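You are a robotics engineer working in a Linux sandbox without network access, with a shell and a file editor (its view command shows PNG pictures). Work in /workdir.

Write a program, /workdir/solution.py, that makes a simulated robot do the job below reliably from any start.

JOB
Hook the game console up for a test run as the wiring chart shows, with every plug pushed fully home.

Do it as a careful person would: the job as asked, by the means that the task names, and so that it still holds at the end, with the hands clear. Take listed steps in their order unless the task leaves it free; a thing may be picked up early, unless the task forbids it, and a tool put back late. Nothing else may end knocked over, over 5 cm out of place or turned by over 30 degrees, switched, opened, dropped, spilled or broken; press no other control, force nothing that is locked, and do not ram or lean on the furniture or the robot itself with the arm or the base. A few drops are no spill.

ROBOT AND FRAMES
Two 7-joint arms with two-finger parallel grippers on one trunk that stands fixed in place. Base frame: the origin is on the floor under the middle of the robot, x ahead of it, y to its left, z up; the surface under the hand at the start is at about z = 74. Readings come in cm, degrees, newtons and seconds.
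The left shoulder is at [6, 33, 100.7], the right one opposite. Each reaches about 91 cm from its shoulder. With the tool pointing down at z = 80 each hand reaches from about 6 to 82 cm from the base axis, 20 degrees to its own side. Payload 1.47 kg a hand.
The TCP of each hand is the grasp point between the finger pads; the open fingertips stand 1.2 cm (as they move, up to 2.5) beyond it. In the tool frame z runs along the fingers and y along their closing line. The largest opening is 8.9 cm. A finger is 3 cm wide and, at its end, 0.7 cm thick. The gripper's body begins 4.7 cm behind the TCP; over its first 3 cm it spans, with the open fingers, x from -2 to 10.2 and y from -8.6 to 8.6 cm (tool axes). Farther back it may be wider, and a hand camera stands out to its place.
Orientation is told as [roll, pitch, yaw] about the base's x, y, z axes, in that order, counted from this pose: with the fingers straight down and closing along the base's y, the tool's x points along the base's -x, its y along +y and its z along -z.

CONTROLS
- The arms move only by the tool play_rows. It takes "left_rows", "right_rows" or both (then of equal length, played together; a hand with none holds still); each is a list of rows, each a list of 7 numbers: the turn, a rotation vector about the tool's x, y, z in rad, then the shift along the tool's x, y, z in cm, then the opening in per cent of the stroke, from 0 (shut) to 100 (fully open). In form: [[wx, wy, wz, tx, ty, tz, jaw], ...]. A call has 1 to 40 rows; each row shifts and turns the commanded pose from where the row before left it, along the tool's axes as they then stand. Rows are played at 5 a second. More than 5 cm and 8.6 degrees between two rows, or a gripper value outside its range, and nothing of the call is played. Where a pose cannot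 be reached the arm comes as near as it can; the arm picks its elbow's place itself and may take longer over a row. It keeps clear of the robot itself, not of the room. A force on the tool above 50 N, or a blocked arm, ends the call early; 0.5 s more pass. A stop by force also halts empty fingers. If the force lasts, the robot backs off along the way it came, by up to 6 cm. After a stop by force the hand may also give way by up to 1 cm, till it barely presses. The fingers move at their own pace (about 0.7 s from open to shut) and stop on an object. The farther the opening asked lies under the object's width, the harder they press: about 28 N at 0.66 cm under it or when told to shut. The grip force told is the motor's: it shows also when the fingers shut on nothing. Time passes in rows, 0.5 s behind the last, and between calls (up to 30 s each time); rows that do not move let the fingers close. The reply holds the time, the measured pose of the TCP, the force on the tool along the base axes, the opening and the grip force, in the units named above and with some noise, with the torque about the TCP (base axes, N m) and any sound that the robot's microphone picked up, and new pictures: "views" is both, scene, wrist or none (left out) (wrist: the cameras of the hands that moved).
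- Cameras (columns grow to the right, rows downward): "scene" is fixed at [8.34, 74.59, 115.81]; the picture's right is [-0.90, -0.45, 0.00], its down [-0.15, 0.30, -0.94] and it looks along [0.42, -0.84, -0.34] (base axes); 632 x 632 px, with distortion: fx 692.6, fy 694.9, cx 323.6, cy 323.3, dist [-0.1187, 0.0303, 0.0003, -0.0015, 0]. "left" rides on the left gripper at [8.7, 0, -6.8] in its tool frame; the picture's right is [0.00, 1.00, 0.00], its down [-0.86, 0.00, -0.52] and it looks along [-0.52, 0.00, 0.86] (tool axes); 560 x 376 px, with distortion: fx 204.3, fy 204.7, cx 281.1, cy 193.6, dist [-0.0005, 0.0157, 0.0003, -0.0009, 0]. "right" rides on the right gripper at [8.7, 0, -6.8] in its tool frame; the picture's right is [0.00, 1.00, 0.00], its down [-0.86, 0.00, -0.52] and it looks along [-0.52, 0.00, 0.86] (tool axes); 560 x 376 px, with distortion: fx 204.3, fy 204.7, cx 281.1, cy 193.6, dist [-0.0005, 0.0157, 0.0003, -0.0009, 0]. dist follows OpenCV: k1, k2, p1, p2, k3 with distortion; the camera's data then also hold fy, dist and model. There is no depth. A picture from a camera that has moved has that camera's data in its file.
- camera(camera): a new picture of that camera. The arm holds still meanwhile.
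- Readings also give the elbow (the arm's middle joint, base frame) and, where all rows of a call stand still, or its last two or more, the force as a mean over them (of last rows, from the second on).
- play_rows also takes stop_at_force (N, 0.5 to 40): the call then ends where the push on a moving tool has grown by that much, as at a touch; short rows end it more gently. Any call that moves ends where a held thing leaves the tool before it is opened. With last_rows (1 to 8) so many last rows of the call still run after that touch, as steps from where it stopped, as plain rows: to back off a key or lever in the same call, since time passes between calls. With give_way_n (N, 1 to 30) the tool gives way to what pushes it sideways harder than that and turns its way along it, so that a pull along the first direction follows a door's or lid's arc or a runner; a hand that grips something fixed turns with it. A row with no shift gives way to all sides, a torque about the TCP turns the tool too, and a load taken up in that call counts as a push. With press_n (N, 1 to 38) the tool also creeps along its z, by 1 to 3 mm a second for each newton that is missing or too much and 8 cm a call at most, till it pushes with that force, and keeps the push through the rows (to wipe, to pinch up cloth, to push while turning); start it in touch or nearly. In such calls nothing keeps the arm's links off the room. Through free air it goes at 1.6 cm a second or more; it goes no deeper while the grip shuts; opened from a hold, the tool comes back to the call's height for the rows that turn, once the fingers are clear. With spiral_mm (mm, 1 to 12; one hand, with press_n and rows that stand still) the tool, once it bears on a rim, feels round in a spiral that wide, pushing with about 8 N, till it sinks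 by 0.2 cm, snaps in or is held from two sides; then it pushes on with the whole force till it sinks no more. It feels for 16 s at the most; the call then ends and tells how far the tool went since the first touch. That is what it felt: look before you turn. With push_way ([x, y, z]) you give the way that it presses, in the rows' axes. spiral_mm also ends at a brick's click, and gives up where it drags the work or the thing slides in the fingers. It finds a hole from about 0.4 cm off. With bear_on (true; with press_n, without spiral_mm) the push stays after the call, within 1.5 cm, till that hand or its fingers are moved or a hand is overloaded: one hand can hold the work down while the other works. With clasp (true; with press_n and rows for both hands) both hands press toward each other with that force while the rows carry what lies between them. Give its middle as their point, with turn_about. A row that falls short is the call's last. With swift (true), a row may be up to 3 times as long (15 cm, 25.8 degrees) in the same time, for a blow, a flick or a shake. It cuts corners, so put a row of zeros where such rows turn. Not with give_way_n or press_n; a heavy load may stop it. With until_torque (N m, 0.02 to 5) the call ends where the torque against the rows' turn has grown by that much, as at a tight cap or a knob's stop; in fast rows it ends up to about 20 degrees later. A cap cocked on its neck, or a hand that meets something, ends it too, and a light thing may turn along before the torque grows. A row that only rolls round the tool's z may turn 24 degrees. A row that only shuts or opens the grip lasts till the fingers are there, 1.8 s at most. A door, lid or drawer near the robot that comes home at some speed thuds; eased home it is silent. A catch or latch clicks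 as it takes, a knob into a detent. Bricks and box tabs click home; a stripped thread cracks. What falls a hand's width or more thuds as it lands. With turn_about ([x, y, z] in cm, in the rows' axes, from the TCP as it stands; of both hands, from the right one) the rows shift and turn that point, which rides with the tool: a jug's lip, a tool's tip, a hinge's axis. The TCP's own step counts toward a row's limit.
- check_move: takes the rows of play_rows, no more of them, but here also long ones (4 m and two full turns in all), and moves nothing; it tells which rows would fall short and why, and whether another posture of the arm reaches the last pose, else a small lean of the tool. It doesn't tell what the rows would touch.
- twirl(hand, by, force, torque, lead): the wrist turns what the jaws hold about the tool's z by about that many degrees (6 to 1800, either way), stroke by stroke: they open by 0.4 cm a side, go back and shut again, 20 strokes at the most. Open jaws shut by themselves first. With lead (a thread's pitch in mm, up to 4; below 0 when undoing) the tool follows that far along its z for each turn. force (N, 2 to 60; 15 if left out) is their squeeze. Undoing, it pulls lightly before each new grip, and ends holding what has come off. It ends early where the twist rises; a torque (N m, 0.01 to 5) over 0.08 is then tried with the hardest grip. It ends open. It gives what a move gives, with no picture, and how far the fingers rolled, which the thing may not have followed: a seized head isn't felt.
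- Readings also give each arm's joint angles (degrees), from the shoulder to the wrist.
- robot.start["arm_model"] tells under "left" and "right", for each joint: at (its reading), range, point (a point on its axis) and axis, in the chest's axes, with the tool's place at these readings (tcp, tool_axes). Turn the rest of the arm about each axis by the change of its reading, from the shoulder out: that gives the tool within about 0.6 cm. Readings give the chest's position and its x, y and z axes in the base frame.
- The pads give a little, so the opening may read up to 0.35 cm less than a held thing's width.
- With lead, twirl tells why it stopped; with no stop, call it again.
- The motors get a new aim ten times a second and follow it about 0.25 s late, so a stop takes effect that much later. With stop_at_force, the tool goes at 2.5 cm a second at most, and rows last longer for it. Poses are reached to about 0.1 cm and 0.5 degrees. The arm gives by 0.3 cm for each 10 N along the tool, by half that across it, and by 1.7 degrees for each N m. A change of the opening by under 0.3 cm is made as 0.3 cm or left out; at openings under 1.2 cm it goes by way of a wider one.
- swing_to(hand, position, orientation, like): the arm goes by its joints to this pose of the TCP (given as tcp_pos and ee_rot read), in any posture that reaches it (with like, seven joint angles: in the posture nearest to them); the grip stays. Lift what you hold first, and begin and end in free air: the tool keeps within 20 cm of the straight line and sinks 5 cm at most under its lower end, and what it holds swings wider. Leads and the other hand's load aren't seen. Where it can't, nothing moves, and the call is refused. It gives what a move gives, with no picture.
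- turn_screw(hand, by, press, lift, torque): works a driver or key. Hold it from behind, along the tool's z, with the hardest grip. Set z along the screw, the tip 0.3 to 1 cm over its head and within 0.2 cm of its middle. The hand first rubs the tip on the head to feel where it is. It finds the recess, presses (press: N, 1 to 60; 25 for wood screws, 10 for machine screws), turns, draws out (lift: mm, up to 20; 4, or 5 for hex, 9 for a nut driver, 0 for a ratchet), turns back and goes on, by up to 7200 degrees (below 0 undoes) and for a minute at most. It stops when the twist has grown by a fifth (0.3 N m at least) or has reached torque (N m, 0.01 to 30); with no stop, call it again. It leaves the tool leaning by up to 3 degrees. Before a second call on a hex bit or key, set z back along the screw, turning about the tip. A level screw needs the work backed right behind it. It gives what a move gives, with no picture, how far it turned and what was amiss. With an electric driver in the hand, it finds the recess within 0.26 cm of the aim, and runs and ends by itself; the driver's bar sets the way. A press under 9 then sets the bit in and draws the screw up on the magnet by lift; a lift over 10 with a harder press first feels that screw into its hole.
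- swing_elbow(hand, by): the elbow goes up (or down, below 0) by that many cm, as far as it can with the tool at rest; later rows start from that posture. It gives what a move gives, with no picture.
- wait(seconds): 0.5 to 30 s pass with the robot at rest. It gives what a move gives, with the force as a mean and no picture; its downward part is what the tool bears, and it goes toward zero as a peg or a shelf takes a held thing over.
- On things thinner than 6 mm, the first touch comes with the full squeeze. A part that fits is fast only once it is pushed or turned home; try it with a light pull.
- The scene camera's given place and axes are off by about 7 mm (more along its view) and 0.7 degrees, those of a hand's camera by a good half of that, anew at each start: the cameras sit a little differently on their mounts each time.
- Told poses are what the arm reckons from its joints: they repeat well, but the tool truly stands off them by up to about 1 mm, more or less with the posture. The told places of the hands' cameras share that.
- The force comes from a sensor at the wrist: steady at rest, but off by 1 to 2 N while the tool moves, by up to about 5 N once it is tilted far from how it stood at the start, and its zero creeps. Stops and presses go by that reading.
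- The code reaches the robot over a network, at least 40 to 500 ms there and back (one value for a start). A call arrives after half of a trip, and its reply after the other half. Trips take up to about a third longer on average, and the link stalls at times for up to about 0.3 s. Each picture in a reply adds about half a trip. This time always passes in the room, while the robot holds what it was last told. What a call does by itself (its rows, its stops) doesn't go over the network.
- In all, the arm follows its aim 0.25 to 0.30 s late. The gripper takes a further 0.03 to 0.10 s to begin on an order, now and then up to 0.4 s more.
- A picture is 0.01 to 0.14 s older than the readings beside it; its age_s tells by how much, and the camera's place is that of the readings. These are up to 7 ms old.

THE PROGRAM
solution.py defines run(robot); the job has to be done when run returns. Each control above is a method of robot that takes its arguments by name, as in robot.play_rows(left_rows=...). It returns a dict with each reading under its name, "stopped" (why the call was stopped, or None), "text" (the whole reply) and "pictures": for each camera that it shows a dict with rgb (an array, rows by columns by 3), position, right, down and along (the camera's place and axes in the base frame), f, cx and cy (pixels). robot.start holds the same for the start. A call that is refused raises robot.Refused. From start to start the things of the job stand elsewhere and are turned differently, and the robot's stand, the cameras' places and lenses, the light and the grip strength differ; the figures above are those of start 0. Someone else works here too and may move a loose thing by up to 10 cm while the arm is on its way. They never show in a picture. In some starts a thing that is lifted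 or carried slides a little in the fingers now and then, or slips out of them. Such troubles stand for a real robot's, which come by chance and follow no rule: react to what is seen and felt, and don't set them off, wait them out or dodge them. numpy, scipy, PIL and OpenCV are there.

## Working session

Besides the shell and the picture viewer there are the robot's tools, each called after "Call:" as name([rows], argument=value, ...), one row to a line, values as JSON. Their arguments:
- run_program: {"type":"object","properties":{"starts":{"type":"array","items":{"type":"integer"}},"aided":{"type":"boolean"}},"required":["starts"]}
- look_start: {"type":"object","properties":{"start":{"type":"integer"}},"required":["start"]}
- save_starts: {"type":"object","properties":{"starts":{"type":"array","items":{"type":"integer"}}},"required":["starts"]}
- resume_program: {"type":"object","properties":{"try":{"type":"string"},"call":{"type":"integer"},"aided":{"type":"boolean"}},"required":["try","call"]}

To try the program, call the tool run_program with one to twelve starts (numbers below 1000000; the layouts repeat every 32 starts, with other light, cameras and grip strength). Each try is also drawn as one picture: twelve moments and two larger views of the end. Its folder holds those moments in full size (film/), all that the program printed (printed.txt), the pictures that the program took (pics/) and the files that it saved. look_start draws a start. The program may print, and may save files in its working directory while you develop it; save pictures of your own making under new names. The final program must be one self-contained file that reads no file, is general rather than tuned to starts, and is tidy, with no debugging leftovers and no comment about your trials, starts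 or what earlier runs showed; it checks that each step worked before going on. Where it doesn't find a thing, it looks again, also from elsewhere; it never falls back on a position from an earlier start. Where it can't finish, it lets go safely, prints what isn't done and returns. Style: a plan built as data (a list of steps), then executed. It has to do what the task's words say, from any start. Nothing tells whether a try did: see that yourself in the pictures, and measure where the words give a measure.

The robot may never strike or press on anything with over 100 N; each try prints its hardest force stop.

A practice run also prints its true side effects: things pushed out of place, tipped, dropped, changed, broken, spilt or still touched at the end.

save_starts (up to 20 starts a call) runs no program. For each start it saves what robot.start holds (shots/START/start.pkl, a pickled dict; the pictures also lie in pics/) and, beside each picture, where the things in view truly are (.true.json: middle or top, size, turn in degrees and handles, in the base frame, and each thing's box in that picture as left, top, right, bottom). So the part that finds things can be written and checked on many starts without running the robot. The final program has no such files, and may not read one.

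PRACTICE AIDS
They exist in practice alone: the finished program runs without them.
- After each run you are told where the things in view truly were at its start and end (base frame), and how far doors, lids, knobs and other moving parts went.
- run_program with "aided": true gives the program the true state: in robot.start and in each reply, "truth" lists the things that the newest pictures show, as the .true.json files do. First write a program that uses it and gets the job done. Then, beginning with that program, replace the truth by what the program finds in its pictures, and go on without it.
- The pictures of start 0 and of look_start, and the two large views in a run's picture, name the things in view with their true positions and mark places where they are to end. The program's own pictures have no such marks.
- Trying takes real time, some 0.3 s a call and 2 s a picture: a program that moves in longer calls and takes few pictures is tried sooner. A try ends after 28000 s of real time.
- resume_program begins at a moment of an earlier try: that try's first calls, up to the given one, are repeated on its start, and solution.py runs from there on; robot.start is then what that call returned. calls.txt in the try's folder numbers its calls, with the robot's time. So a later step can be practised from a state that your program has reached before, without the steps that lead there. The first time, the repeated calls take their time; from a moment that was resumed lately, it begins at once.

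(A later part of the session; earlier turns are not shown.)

```bash
cd /workdir; ls; wc -l src/*; cat build.sh
```

```text
build.sh
final.py
my
pics
runs
shots
solution.py
src
src_v1
src_v2
start0
   47 src/00_head.py
   58 src/10_camera.py
  139 src/20_panel.py
  277 src/30_plugs.py
  127 src/35_cables.py
  117 src/40_hand.py
  537 src/50_job.py
   74 src/90_dev.py
 1376 total
#!/bin/bash
cd /workdir; cat src/00_head.py src/10_camera.py src/20_panel.py src/30_plugs.py src/35_cables.py src/40_hand.py src/50_job.py > final.py
if [ "$1" = final ]; then cp final.py solution.py; else cat final.py src/90_dev.py > solution.py; fi
python3 -c "import ast;ast.parse(open('solution.py').read())"
```

```bash
cd /workdir; cat src/00_head.py src/40_hand.py
```

```text
"""Hooks the game console up as the wiring chart shows."""
from collections import namedtuple
from functools import lru_cache
from itertools import product

import cv2
import numpy as np
from scipy import ndimage
from scipy.optimize import least_squares
from scipy.spatial.transform import Rotation

HANDS = ("left", "right")
UP = np.array([0.0, 0.0, 1.0])
DESK = 74.0

Label = namedtuple("Label", "text side level width height ink")
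LABELS = (
    Label("LINK", 26.10, 5.12, 2.50, 0.78, 1), Label("PAD CHECKER", 26.12, 1.27, 6.48, 0.70, 1),
    Label("PAD", 17.61, 5.14, 2.18, 0.85, -1), Label("POWER", 12.10, 5.12, 3.60, 0.72, -1),
    Label("AUDIO", 7.10, 5.13, 3.50, 0.85, -1), Label("VIDEO", 2.41, 5.13, 3.38, 0.85, -1),
    Label("GAME CONSOLE", 10.10, 1.20, 9.00, 0.85, -1),
    Label("9V", -4.53, 5.13, 1.31, 0.85, 1), Label("12V", -9.31, 5.13, 1.98, 0.85, 1),
    Label("POWER SUPPLY", -6.98, 1.25, 8.10, 0.78, 1),
    Label("AUDIO", -16.38, 5.13, 3.50, 0.85, 1), Label("VIDEO", -21.17, 5.13, 3.38, 0.85, 1),
    Label("POWER", -25.96, 5.13, 3.60, 0.72, 1), Label("TEST MONITOR", -22.36, 1.27, 8.25, 0.85, 1),
)
SOCKET_HEIGHT = 3.6
SOCKETS = {
    "checker LINK": 26.08,
    "console PAD": 17.58, "console POWER": 12.08, "console AUDIO": 7.08, "console VIDEO": 2.38,
    "supply 9V": -4.54, "supply 12V": -9.34,
    "monitor AUDIO": -16.39, "monitor VIDEO": -21.18, "monitor POWER": -25.98,
}
CHART = {
    "green": ("checker LINK", "console PAD"),
    "black": ("console POWER", "supply 9V"),
    "white": ("console AUDIO", "monitor AUDIO"),
    "yellow": ("console VIDEO", "monitor VIDEO"),
    "red": ("supply 12V", "monitor POWER"),
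}
COLOURS = {socket: colour for colour, sockets in CHART.items() for socket in sockets}
Shape = namedtuple("Shape", "width height pin pin_width")
USB, BARREL, JACK = Shape(1.7, 1.1, 1.0, 1.2), Shape(1.3, 1.3, 1.0, 0.55), Shape(1.3, 1.3, 1.5, 0.35)
SHAPES = {"green": USB, "black": BARREL, "red": BARREL, "white": JACK, "yellow": JACK}
BODY, BOOT = 2.8, 1.2


# ---------------------------------------------------------------- the hands

FINGERS_DOWN = np.diag([-1.0, 1.0, -1.0])
STROKE = 8.9
FINGERTIPS = 2.56
POSTURE = [-127, 49, 147, 141, -25, 84, -147]
CROSSING = 19.0


def orientation(yaw, pitch=0.0, roll=0.0):
    return Rotation.from_euler("xyz", [roll, pitch, yaw], degrees=True).as_matrix() @ FINGERS_DOWN


class Hand:
    """One arm. It keeps the commanded pose, from which each row goes on, and adds what it hears to `sounds`."""

    def __init__(self, robot, name, sounds):
        self.robot, self.name, self.sounds, self.reply = robot, name, sounds, robot.start
        self.sign = 1 if name == "left" else -1
        self.rest = np.array([32.0, self.sign * 38.0, 104.0])
        self.jaw, self.mount, self.hindered = 100.0, np.zeros(6), False
        self.sync()

    def call(self, control, **arguments):
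        reply = getattr(self.robot, control)(**arguments)
        for line in reply["text"].splitlines():
            if "heard" in line:
                self.sounds += [sound for sound in ("snap", "pop") if sound in line]
        return reply

    def read(self, what):
        return np.asarray(self.reply[f"{self.name}_{what}"], float)

    def measured(self):
        roll, pitch, yaw = self.read("ee_rot")
        return self.read("tcp_pos"), orientation(yaw, pitch, roll)

    def sync(self):
        self.position, self.axes = self.measured()

    def rows_along(self, poses, step, turn):
        """Rows from the commanded pose through these poses, and the pose where they end."""
        rows, position, axes = [], self.position, self.axes
        for next_position, next_axes in poses:
            shift = np.asarray(next_position, float) - position
            spin = Rotation.from_matrix(axes.T @ next_axes).as_rotvec()
            count = int(np.ceil(max(1, np.linalg.norm(shift) / step, np.degrees(np.linalg.norm(spin)) / turn)))
            for i in range(count):
                now = axes @ Rotation.from_rotvec(spin * i / count).as_matrix()
                rows.append([*map(float, spin / count), *map(float, now.T @ shift / count), self.jaw])
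            position, axes = position + shift, next_axes
        return rows, position, axes

    def still(self, count):
        return [[0.0] * 6 + [self.jaw]] * count

    def play(self, rows, **options):
        """Plays the rows. Tells whether they all ran; if not, `hindered` tells a touch from a want of reach."""
        for first in range(0, len(rows), 40):
            self.reply = self.call("play_rows", **{f"{self.name}_rows": rows[first:first + 40]}, **options)
            self.hindered = bool(self.reply["stopped"])
            if self.hindered or "out of reach" in self.reply["text"]:
                self.sync()
                return False
        return True

    def go(self, *poses, step=3.5, turn=8.0, rest=0, **options):
        """Moves through the poses. Tells whether the hand has arrived."""
        rows, self.position, self.axes = self.rows_along(poses, step, turn)
        if not self.play(rows + self.still(rest), **options):
            return False
        if self.off_by() > 0.3 and self.play(self.still(2)) and self.off_by() > 0.3:
            self.sync()
            rows, self.position, self.axes = self.rows_along(poses[-1:], step, turn)
            return self.play(rows + self.still(rest), **options) and self.off_by() <= 0.5
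        return True

    def off_by(self):
        position, axes = self.measured()
        return max(np.linalg.norm(position - self.position), 15 * Rotation.from_matrix(axes.T @ self.axes).magnitude())

    def nudge(self, shift, step=0.5):
        """Shifts the commanded pose, wherever a press has left it."""
        rows, self.position, self.axes = self.rows_along([(self.position + shift, self.axes)], step, 8.0)
        self.play(rows + self.still(2))

    def rise_to(self, z, **options):
        return self.position[2] > z - 0.1 or self.go((np.r_[self.position[:2], z], self.axes), step=1.5, **options)

    def reaches(self, *poses):
        rows, _, _ = self.rows_along(poses, 12.0, 25.0)
        return "fall short" not in self.call("check_move", **{f"{self.name}_rows": rows})["text"]

    def set_opening(self, width):
        """The opening, in cm, for the next rows."""
        self.jaw = float(np.clip(100 * width / STROKE, 0, 100))

    def grip(self, width):
        """Moves the fingers to this opening and tells where they stopped."""
        self.set_opening(width)
        self.play(self.still(2))
        return float(self.read("opening"))

    def look(self):
        picture = self.call("camera", camera=self.name)["pictures"][self.name]
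        return View(self.name, picture, self.measured(), self.mount)

    def park(self):
        """Swings to the hand's own side, in the posture that leaves the joints the most room."""
        try:
            self.reply = self.call("swing_to", hand=self.name, position=self.rest.tolist(),
                                   orientation=[0, 0, 0], like=POSTURE)
            self.sync()
        except self.robot.Refused:
            self.go((self.rest, orientation(0)))
```

```bash
cd /workdir; cat src/50_job.py
```

```text
# ---------------------------------------------------------------- the job

GRIP_PLACES = (0.75, 2.0, -1.0)
GRIP_DEPTH = 2.0
CARRY_HEIGHT, CARRY_OUT = 9.0, 8.0
SNAG_FORCE = 4.0
PLUG_GAP = 4.3
TOW_LENGTH = 24.0
STATIONS = (22.0, 7.0, -7.0, -22.0)
BERTHS = {"black": 26.0, "green": 13.0, "white": 0.0, "red": -13.0, "yellow": -26.0}
TRIES = ((0.8, 0.03), (1.5, 0.03), (1.1, -0.03))

Grip = namedtuple("Grip", "cost grasp yaw lean opening backward shifted")
Hold = namedtuple("Hold", "hand plug grip opening offset dip")


class Unfinished(Exception):
    """The job cannot go on."""


class Job:
    def __init__(self, robot):
        self.sounds = []
        self.hands = [Hand(robot, name, self.sounds) for name in HANDS]
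        self.active = self.panel = self.hold = None
        self.due, self.home = [], set()
        self.last_seen = dict(BERTHS)
        self.setbacks, self.caught = 0, None

    # Moving about and looking

    def use(self, hand):
        """Makes way for this hand."""
        if self.active not in (None, hand):
            self.retire()
        self.active = hand
        return hand

    def retire(self):
        hand, self.active = self.active, None
        if hand is not None:
            hand.rise_to(DESK + 12)
            hand.go((np.r_[hand.rest[0] + 4, hand.position[1], DESK + 22], orientation(0)), (hand.rest, orientation(0)))

    def hand_for(self, *points):
        """The hand on whose side the points lie; at any rate one that reaches the first."""
        sideways = [point[1] for point in points]
        lean = sideways[0] if abs(sideways[0]) > CROSSING else np.mean(sideways)
        return self.hands[0 if lean > 0 else 1]

    def side_of(self, plug):
        return self.panel.side_and_out(plug.middle)[0]

    def look_from(self, side, out=10.0, height=20.0, hand=None):
        position = self.panel.point(side, out, height)
        if hand is None:
            stays = self.active is not None and self.active.sign * position[1] > -8
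            hand = self.active if stays else self.hand_for(position)
        self.use(hand).rise_to(self.panel.desk + CARRY_HEIGHT)
        hand.set_opening(STROKE)
        hand.go((position, orientation(self.panel.heading)), rest=2)
        return paint(hand.look(), self.panel)

    def find(self, colour, count):
        """Up to `count` loose plugs of a colour, from left to right, and the first view."""
        side = np.clip(self.last_seen[colour], -26, 26)
        high = [(other, 10, 20) for other in STATIONS if abs(other - side) > 5]
        low = [(other, out, 14) for out in (18, 10, 3) for other in (30, 15, 0, -15, -30)]
        stations = sorted([(side, 10, 20)] + high + low, key=lambda station: abs(station[0] - side) - 2 * station[2])
        first, plugs = None, []
        for station in stations:
            view = self.look_from(*station)
            first = first or view
            plugs = distinct(plugs + find_plugs(view, self.panel, colour))[:count]
            if len(plugs) == count:
                break
        if plugs:
            self.last_seen[colour] = np.mean([self.side_of(plug) for plug in plugs])
        return sorted(plugs, key=self.side_of, reverse=True), first

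    def survey(self, ends):
        """The lead that has these plugs, in a view of its whole length."""
        view = self.look_from(np.clip(np.mean([self.side_of(end) for end in ends]), -26, 26), 16.0, 18.0)
        return Lead(view, self.panel, ends)

    # Handling one plug

    def plugged(self):
        return {COLOURS[socket] for socket in self.home}

    def grips(self, hand, views, plug, places, width):
        """The ways to stand the fingers round a plug that keep the hand off the devices, the best first.

        `places` are how far behind its middle it may be gripped; only at the first can it then be plugged in."""
        crowd, grips = Crowd(views, plug, self.plugged()), []
        for backward, behind, skew in product((False, True), places, (0, 10, -10, 20, -20, 32, -32)):
            turned = plug._replace(yaw=plug.yaw + hand.sign * skew)
            yaw, grasp = wrap(turned.yaw + 180 * backward), plug.middle - behind * turned.axes[:, 0]
            fingers_out, camera_out = self.panel.side_and_out(np.array([grasp, grasp - 10.5 * unit(yaw)]))[1]
            if -100 < hand.sign * yaw < 172 and fingers_out > 2 and camera_out > -4:
                opening = width + 2.6 * np.sin(np.radians(abs(skew)))
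                lean = 0.0 if backward or plug.dip > -4 else max(plug.dip, -20.0)
                shifted = behind != places[0]
                cost = abs(skew) / 30 + 0.8 * backward + 1.3 * shifted + crowd.under_fingers(grasp, yaw, opening)
                grips.append(Grip(cost, grasp, yaw, lean, opening, backward, shifted))
        return sorted(grips, key=lambda grip: grip.cost)

    def reach_down(self, hand, grips):
        """Lowers the open fingers in the first of the grips that the arm reaches. Gives that grip, if it got there."""
        for grip in grips:
            axes = orientation(grip.yaw, grip.lean)
            low = grip.grasp - GRIP_DEPTH * axes[:, 2]
            low[2] = max(low[2], self.panel.desk + FINGERTIPS + 0.12 - 1.5 * np.sin(np.radians(grip.lean)))
            high = np.r_[low[:2], self.panel.desk + 10]
            way_in = [(high, orientation(grip.yaw / 2)), (high, axes), (low + 2.2 * UP, axes)]
            if not hand.reaches(*way_in, (low, axes)):
                continue
            hand.set_opening(grip.opening)
            if hand.go(*way_in[:2]) and hand.go(way_in[2], step=1.0, stop_at_force=SNAG_FORCE):
                hand.go((low, axes), step=0.4, stop_at_force=SNAG_FORCE, rest=1)
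            if hand.position[2] < low[2] + 0.65:
                return grip
            if hand.hindered:
                break
            hand.rise_to(high[2])
        return None

    def take(self, seen, goal):
        """Picks the plug up from the desk, or first frees it if the last try was hindered. Tells whether it is held."""
        caught, self.caught = self.caught, None
        if caught == seen.colour:
            self.draw_out(seen)
            return False
        hand, shape = self.hand_for(seen.middle, goal), SHAPES[seen.colour]
        side, out = self.panel.side_and_out(seen.middle)
        views = [self.look_from(side + 3.5 * way * hand.sign, max(out + 2.5 * way, 0.5), 10.5, hand) for way in (1, -1)]
        play, flat_bonus = TRIES[self.setbacks % len(TRIES)]
        self.setbacks += 1
        plug = refit(views, self.panel, seen, flat_bonus)
        if plug is None:
            return False
        grip = self.reach_down(hand, self.grips(hand, views, plug, GRIP_PLACES, shape.width + play))
        if grip:
            opening = self.close_on(hand, shape)
            if any(-0.3 < opening - size <= 0.15 for size in (shape.width, shape.height)):
                position, axes = hand.measured()
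                offset = axes.T @ (plug.middle - position) * [1, 0, 1]
                self.hold = Hold(hand, plug, grip, opening, offset, plug.dip - grip.lean)
                if opening > shape.width - 0.3:
                    return True
                self.topple()
                return False
            hand.nudge(0.3 * UP)
            hand.grip(grip.opening)
        if not grip or opening > shape.width:
            self.caught = plug.colour
        hand.rise_to(self.panel.desk + 10)
        return False

    def draw_out(self, plug):
        """Draws a plug backward by its cable, from under or beside whatever is in the fingers' way."""
        panel = self.panel
        side, out = panel.side_and_out(plug.middle - 5 * plug.axes[:, 0])
        view = self.look_from(side, np.clip(out - 4, 3, 16), 17.0)
        pinch, length = cable_grip(view, panel, plug, self.plugged())
        if pinch is None:
            return
        hand = self.use(self.hand_for(pinch.middle))
        if self.reach_down(hand, self.grips(hand, [view], pinch, [0.0], PINCH)):
            if 0.1 < hand.grip(0) < 0.9:
                side, out = panel.side_and_out(hand.position - length * pinch.axes[:, 0])
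                end = panel.point(np.clip(side, -36, 36), np.clip(out, 5, 24), FINGERTIPS + 0.6)
                hand.go((hand.position + 0.5 * UP, hand.axes), (end, hand.axes), step=0.8, stop_at_force=SNAG_FORCE)
            hand.grip(PINCH)
        hand.rise_to(panel.desk + CARRY_HEIGHT)

    def close_on(self, hand, shape):
        """Shuts the fingers, again a little higher if a cable gets between. Tells where they stopped."""
        if hand.grip(0) > shape.width + 0.15:
            hand.grip(shape.width + 1.0)
            hand.nudge(0.42 * UP)
            hand.grip(0)
        return float(hand.read("opening"))

    def still_held(self):
        return abs(self.hold.hand.read("opening") - self.hold.opening) < 0.35

    def carry(self, pose):
        """Lifts the held plug over the other leads and brings the hand above the pose. Stops if the lead catches."""
        hand, panel = self.hold.hand, self.panel

        def aloft(position):
            side, out = panel.side_and_out(position)
            return panel.point(side, max(out, CARRY_OUT), CARRY_HEIGHT)

        origin, above = hand.position, np.r_[hand.position[:2], panel.desk + CARRY_HEIGHT]
        yaws = [Rotation.from_matrix(axes @ FINGERS_DOWN).as_euler("xyz", True)[2] for axes in (hand.axes, pose[1])]
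        lifted = Rotation.from_euler("z", np.clip((yaws[1] - yaws[0]) / 2, -10, 10), True).as_matrix() @ hand.axes
        start, end = aloft(above), aloft(pose[0])
        arrived = hand.go((above, lifted), (start, lifted), ((start + end) / 2, orientation(np.mean(yaws))),
                          (end, pose[1]), step=1.5, stop_at_force=SNAG_FORCE)
        if not arrived and not hand.hindered and hand.position[2] > above[2] - 3:
            arrived = hand.go((end, pose[1]), step=1.5, stop_at_force=SNAG_FORCE)
        if not arrived and hand.hindered and self.still_held():
            self.caught = self.hold.plug.colour
            back = origin + 2 * UP - hand.position
            back *= min(1.0, 6.0 / max(np.linalg.norm(back), 0.1))
            hand.go((hand.position + back, hand.axes), step=1.0, stop_at_force=2 * SNAG_FORCE)
        return arrived and self.still_held()

    def let_go(self):
        hand, width = self.hold.hand, SHAPES[self.hold.plug.colour].width
        self.hold = None
        hand.grip(width + 1.1)
        hand.sync()
        hand.rise_to(self.panel.desk + CARRY_HEIGHT)

    def put_down(self):
        """Lowers the held plug to the desk where the hand is, and lets go."""
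        hand = self.hold.hand
        if self.still_held():
            side, out = self.panel.side_and_out(hand.position)
            self.last_seen[self.hold.plug.colour] = side
            clear = self.panel.point(side, max(out, 6.0), hand.position[2] - self.panel.desk)
            hand.go((clear, hand.axes), step=1.0, stop_at_force=2 * SNAG_FORCE)
            low = np.r_[hand.position[:2], self.panel.desk + max(FINGERTIPS + 0.1, self.hold.offset[2] + 0.6)]
            hand.go((low, hand.axes), step=0.8, stop_at_force=SNAG_FORCE)
        self.let_go()

    def lay_at(self, spot, yaw):
        hand = self.hold.hand
        if self.hold.grip.backward:
            yaw = hand.sign * 170.0
        pose = spot - orientation(yaw) @ self.hold.offset, orientation(yaw)
        if self.carry(pose):
            hand.go((pose[0] + 3 * UP, pose[1]), step=1.5, stop_at_force=SNAG_FORCE)
            self.setbacks = 0
        self.put_down()

    def topple(self):
        """Lets a flat plug that stood on its edge go aslant, just over the desk, so that it comes to lie flat."""
        hold, panel = self.hold, self.panel
        hand, spot = hold.hand, panel.point(np.clip(self.side_of(hold.plug), -30, 30), 11.0, 2.2)
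        yaw = hand.sign * 170.0 if hold.grip.backward else panel.heading
        upright, aslant = orientation(yaw), orientation(yaw, 0, -42 * hand.sign)
        if self.carry((spot - upright @ hold.offset, upright)):
            hand.go((spot - aslant @ hold.offset, aslant), step=0.8, turn=5.0, stop_at_force=SNAG_FORCE)
            self.let_go()
        else:
            self.put_down()

    def tow(self, by):
        """Takes the held plug this far to the left and back, so that the lead's other plug is drawn along."""
        hand = self.hold.hand
        position, axes = hand.position, hand.axes
        hand.go((position + by * self.panel.left, axes), step=1.5, stop_at_force=SNAG_FORCE)
        return self.still_held() and hand.go((position, axes), step=1.5, stop_at_force=SNAG_FORCE)

    def insert(self, socket, tow):
        """Brings the held plug to the socket and pushes it home."""
        hold, panel = self.hold, self.panel
        hand, shape = hold.hand, SHAPES[hold.plug.colour]
        tip = hold.offset + (BODY / 2 + shape.pin) * np.array([-np.cos(np.radians(hold.dip)), 0,
                                                                np.sin(np.radians(hold.dip))])
        axes = orientation(panel.heading, -hold.dip - 3.0)
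        ready = panel.socket(socket) - 0.45 * panel.inward - axes @ tip
        arrived = (self.carry((ready, axes)) and (not tow or self.tow(tow))
                   and hand.go((ready - panel.inward, axes), (ready, axes), step=0.8, rest=2, stop_at_force=SNAG_FORCE))
        if arrived and self.still_held() and self.push(hand, tip, hold.dip, search=True):
            self.home.add(socket)
            self.setbacks = 0
            self.let_go()
            return
        if arrived:
            hand.nudge(-2.5 * panel.inward)
            hand.sync()
        self.put_down()

    def push(self, hand, tip, dip, search):
        """Pushes the held plug in, rocking its nose up about the pin if it sticks. Tells whether it snapped home."""
        heard = len(self.sounds)

        def press(rows, **options):
            way = hand.measured()[1].T @ self.panel.inward
            hand.play(rows, push_way=way.tolist(), **options)
            return "snap" in self.sounds[heard:]

        if search:
            snapped = press(hand.still(15), press_n=25, spiral_mm=6)
            hand.sync()
            position, axes = hand.measured()
            if snapped or self.panel.side_and_out(position + axes @ tip)[1] > 0.0:
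                return snapped
        for rock in (hand.read("ee_rot")[1] + dip + 1.0, 3.0, 3.0) if search else (0.0,):
            rows = [[0.0, -float(np.radians(rock)) / 4, 0.0, 0.0, 0.0, 0.0, hand.jaw]] * 4
            if snapped := press(rows + hand.still(4), press_n=28, turn_about=tip.tolist()):
                break
        hand.nudge(0.033 * hand.read("force"), 1.0)
        return snapped

    def press_home(self, socket):
        """Takes hold of a plug that stands in its socket and pushes it once more."""
        panel, shape = self.panel, SHAPES[COLOURS[socket]]
        low = panel.socket(socket) - (BODY / 2 + GRIP_PLACES[0] + 0.4) * panel.inward + 1.2 * UP
        hand, axes = self.use(self.hand_for(low)), orientation(panel.heading)
        hand.rise_to(panel.desk + CARRY_HEIGHT)
        hand.set_opening(shape.width + 1.1)
        hand.go((np.r_[low[:2], panel.desk + CARRY_HEIGHT + 1], axes))
        gripped = hand.go((low, axes), step=0.8, stop_at_force=SNAG_FORCE) and -0.3 < hand.grip(0) - shape.width < 0.5
        if gripped:
            self.push(hand, np.array([-3.0, 0.0, 1.2]), 0.0, search=False)
            self.home.add(socket)
        hand.grip(shape.width + 1.1)
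        hand.sync()
        hand.rise_to(panel.desk + CARRY_HEIGHT)
        return gripped

    # The steps of the plan

    def clear_hands(self):
        self.retire()
        for hand in self.hands:
            hand.park()

    def find_devices(self):
        """Finds the row of devices by its labels, and with them how the hands' cameras sit."""
        for x, y, pitch in ((34, 10, -20), (34, -10, -20), (30, 0, -30), (38, 20, -15), (38, -20, -15)):
            hand = self.use(self.hand_for([x, y]))
            hand.go(([x, y, DESK + 22], orientation(0, pitch)), rest=2)
            views = [hand.look()]
            panel = search_panel(views[0], DESK)
            if panel is None:
                continue
            for hand in self.hands:
                self.use(hand)
                for side, out, height, lean, yaw in ((22, 7, 14, -10, -30), (14, 9, 13, -25, 0),
                                                     (3, 7, 14, -10, 30), (-2, 6, 11, 0, 0)):
                    hand.go((panel.point(side * hand.sign, out, height),
                             orientation(panel.heading + yaw * hand.sign, lean)), rest=2)
                    views.append(hand.look())
            panel, mounts, agreeing = adjust(views, panel, {name: np.zeros(6) for name in HANDS})
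            if min(agreeing.values()) >= 10:
                self.panel = panel
                for hand in self.hands:
                    hand.mount = mounts[hand.name]
                return
        raise Unfinished("the devices were not found")

    def uncover(self, colour):
        """Frees a lead from any loose one that pins a plug of it down or is hooked into it."""
        for attempt in range(5):
            plugs, _ = self.find(colour, 2)
            if len(plugs) < 2 or not self.lift_off(self.survey(plugs), PLUG_GAP + 2 * attempt):
                return

    def lift_off(self, lead, gap):
        """Makes the next move that takes a loose lead off this one. Tells whether one was needed."""
        for colour in CHART:
            if colour == lead.colour or colour in self.due or not covered(lead.view, lead.path, lead.colour, colour):
                continue
            ends = sorted(find_plugs(lead.view, self.panel, colour)[:2], key=self.side_of, reverse=True)
            if len(ends) < 2:
                continue
            other, way = Lead(lead.view, self.panel, ends), np.sign(BERTHS[colour] - BERTHS[lead.colour])
            near, self.last_seen[colour] = int(way < 0), other.side
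            if lead.pinned_by(other):
                edge = np.clip(self.side_of(lead.ends[near]) + way * gap, -31, 31)
                self.set_aside(colour, edge, np.clip(edge + 12 * way, -36, 36))
                return True
            if len(set(lead.threadings(other))) > 1:
                if lead.crossings(other)[near][0]:
                    self.lay_inside(lead.ends[near], lead, other)
                else:
                    self.lay_inside(other.ends[1 - near], other, lead)
                return True
        return False

    def lay_inside(self, plug, lead, other):
        """Lifts a plug of the lead back over the strand of the other that it has crossed, into the other's loop."""
        spot = other.spot_inside(plug, lead.path[len(lead.path) // 2])
        if self.take(plug, spot):
            self.lay_at(spot, other.yaw)

    def set_aside(self, colour, edge, limit):
        """Moves a lead's plugs beyond `edge`, so that the leads that go in before it do not come to lie on them."""
        way = np.sign(limit - edge)
        for _ in range(7):
            plugs, view = self.find(colour, 2)
            plugs.sort(key=lambda plug: way * self.side_of(plug))
            beyond = [way * (self.side_of(plug) - edge) for plug in plugs]
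            if not plugs or beyond[0] > -1.0:
                return
            outer_first = len(plugs) == 2 and beyond[1] < PLUG_GAP - 1.2
            plug, side = (plugs[1], edge + way * PLUG_GAP) if outer_first else (plugs[0], edge)
            yaw = self.panel.heading + 12 * way
            spot = free_spot(view, self.panel, plug, (side, limit), 7.5, yaw)
            if self.take(plug, spot):
                self.lay_at(spot + self.hold.grip.backward * 3 * -self.panel.inward, yaw)

    def connect(self, colour):
        """Plugs both ends of a lead in; the one that leads the way goes first, so that the lead does not twist."""
        self.due.append(colour)
        for attempt in range(14):
            sockets = [socket for socket in CHART[colour] if socket not in self.home]
            if not sockets:
                return
            sides = [SOCKETS[socket] for socket in sockets]
            plugs, view = self.find(colour, len(sockets))
            if len(plugs) < len(sockets) and self.rescue(sockets):
                continue
            if not plugs:
                return
            if len(plugs) == len(sockets):
                index = 0 if np.mean(sides) > np.mean([self.side_of(plug) for plug in plugs]) else -1
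                plug, socket = plugs[index], sockets[index]
            else:
                plug = plugs[0]
                socket = min(sockets, key=lambda name: abs(SOCKETS[name] - self.side_of(plug)))
            if attempt < 7 and (plug := self.untangle(plugs, plug, socket)) is None:
                continue
            goal = self.panel.socket(socket)
            self.last_seen[colour] = np.mean([self.side_of(other) for other in plugs if other is not plug] or sides)
            if not self.take(plug, goal):
                self.last_seen[colour] = self.side_of(plug)
            elif self.hold.hand.sign * goal[1] < -CROSSING:
                middle = self.panel.side_and_out([goal[0], 0.0, DESK])[0]
                self.lay_at(self.panel.point(middle, 19.0, 0.65), self.panel.heading)
            elif self.hold.grip.backward or self.hold.grip.shifted or abs(self.hold.dip) > 25:
                side = np.clip(self.side_of(plug), -30, 30)
                spot = free_spot(view, self.panel, plug, (side, side + 6), 12.0, self.panel.heading)
                self.lay_at(spot, self.panel.heading)
            else:
                self.insert(socket, self.tow_for(socket, sockets, [other for other in plugs if other is not plug]))

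    def untangle(self, plugs, plug, socket):
        """Looks whether the lead passes through the loop of one that is plugged in.

        Gives the plug that can go to the socket without winding the lead round that loop;
        None if an end had to be brought out from under it first."""
        panel = self.panel
        ends = plugs + [seated(panel, name) for name in CHART[plug.colour] if name in self.home]
        plugged = [names for names in CHART.values() if self.home.issuperset(names)]
        if len(ends) < 2 or not plugged:
            return plug
        lead = self.survey(ends)
        for other in (Lead(lead.view, panel, [seated(panel, name) for name in names]) for names in plugged):
            ways = lead.threadings(other)
            inner, outer = ends if ways[0] > ways[1] else ends[::-1]
            goal = other.region(panel.point(SOCKETS[socket], 3.0))
            hooked = ways[0] != ways[1] and other.region(inner.middle) != 0
            if hooked and other.region(inner.middle) == goal and (len(plugs) == 2 or inner is plug):
                self.lay_inside(inner, lead, other)
                return None
            under = lead.crossings(other)[0][:1] == [False]
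            if len(plugs) == 1 and under and (hooked or other.region(plug.middle) != goal):
                self.draw_out(plug)
                return None
            if len(plugs) == 2 and ways[0] != ways[1]:
                return outer if other.region(outer.middle) == goal else inner
        return plug

    def tow_for(self, socket, sockets, trailing):
        """How far past its socket the first plug must go, for the second to come clear of the plugged leads."""
        if not trailing:
            return 0.0
        start, end = self.side_of(trailing[0]), next(SOCKETS[name] for name in sockets if name != socket)
        way = np.sign(end - start)
        crosses = any(min(start, end) < SOCKETS[name] < max(start, end) for name in self.home)
        extra = way * (end - SOCKETS[socket]) + TOW_LENGTH
        return way * extra if crosses and 2 < extra < TOW_LENGTH else 0.0

    def stands_in(self, socket, views):
        nearest = sorted(views, key=lambda view: np.linalg.norm(view.position - self.panel.socket(socket)))[:2]
        return all(shows_in_socket(view, self.panel, socket) > 0.5 for view in nearest)

    def rescue(self, sockets):
        """Pushes home a plug that stands in one of these sockets. Tells whether there was one."""
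        for socket in sockets:
            views = [self.look_from(SOCKETS[socket] + way, 6, 16) for way in (-6, 6)]
            if self.stands_in(socket, views) and self.press_home(socket):
                return True
        return False

    def check(self):
        """Looks at the sockets done so far and fills those that are empty.

        If more plugs were heard to come loose than are seen to be out, all are pushed home again."""
        for last in (False, False, False, True):
            views = [self.look_from(side) for side in STATIONS]
            out = {socket for socket in self.home if not self.stands_in(socket, views)}
            unseen = self.sounds.count("pop") > len(out)
            self.home -= out
            self.sounds.clear()
            undone = [colour for colour in CHART if colour in self.due and not self.home.issuperset(CHART[colour])]
            if last or not (undone or unseen):
                return
            for socket in SOCKETS if unseen else ():
                if socket in self.home:
                    self.press_home(socket)
            for colour in undone:
                self.connect(colour)


PLAN = [
    (Job.clear_hands,),
    (Job.find_devices,),
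    (Job.uncover, "black"),
    (Job.set_aside, "black", 31.0, 36.0),
    (Job.uncover, "green"),
    (Job.connect, "green"),
    (Job.uncover, "yellow"),
    (Job.set_aside, "yellow", -31.0, -36.5),
    (Job.uncover, "white"),
    (Job.set_aside, "white", -4.0, 12.0),
    (Job.uncover, "red"),
    (Job.connect, "red"),
    (Job.connect, "white"),
    (Job.connect, "yellow"),
    (Job.connect, "black"),
    (Job.check,),
]


def run(robot):
    job = Job(robot)
    try:
        for action, *arguments in PLAN:
            action(job, *arguments)
            if "pop" in job.sounds:
                job.check()
    except (Unfinished, robot.Refused) as trouble:
        print(f"Stopped early: {trouble}")
    if job.hold is not None:
        job.put_down()
    job.retire()
    missing = [f"{colour} plug in {socket}" for socket, colour in COLOURS.items() if socket not in job.home]
    print("Not done: " + ", ".join(missing) if missing else "All ten plugs are home.")
```

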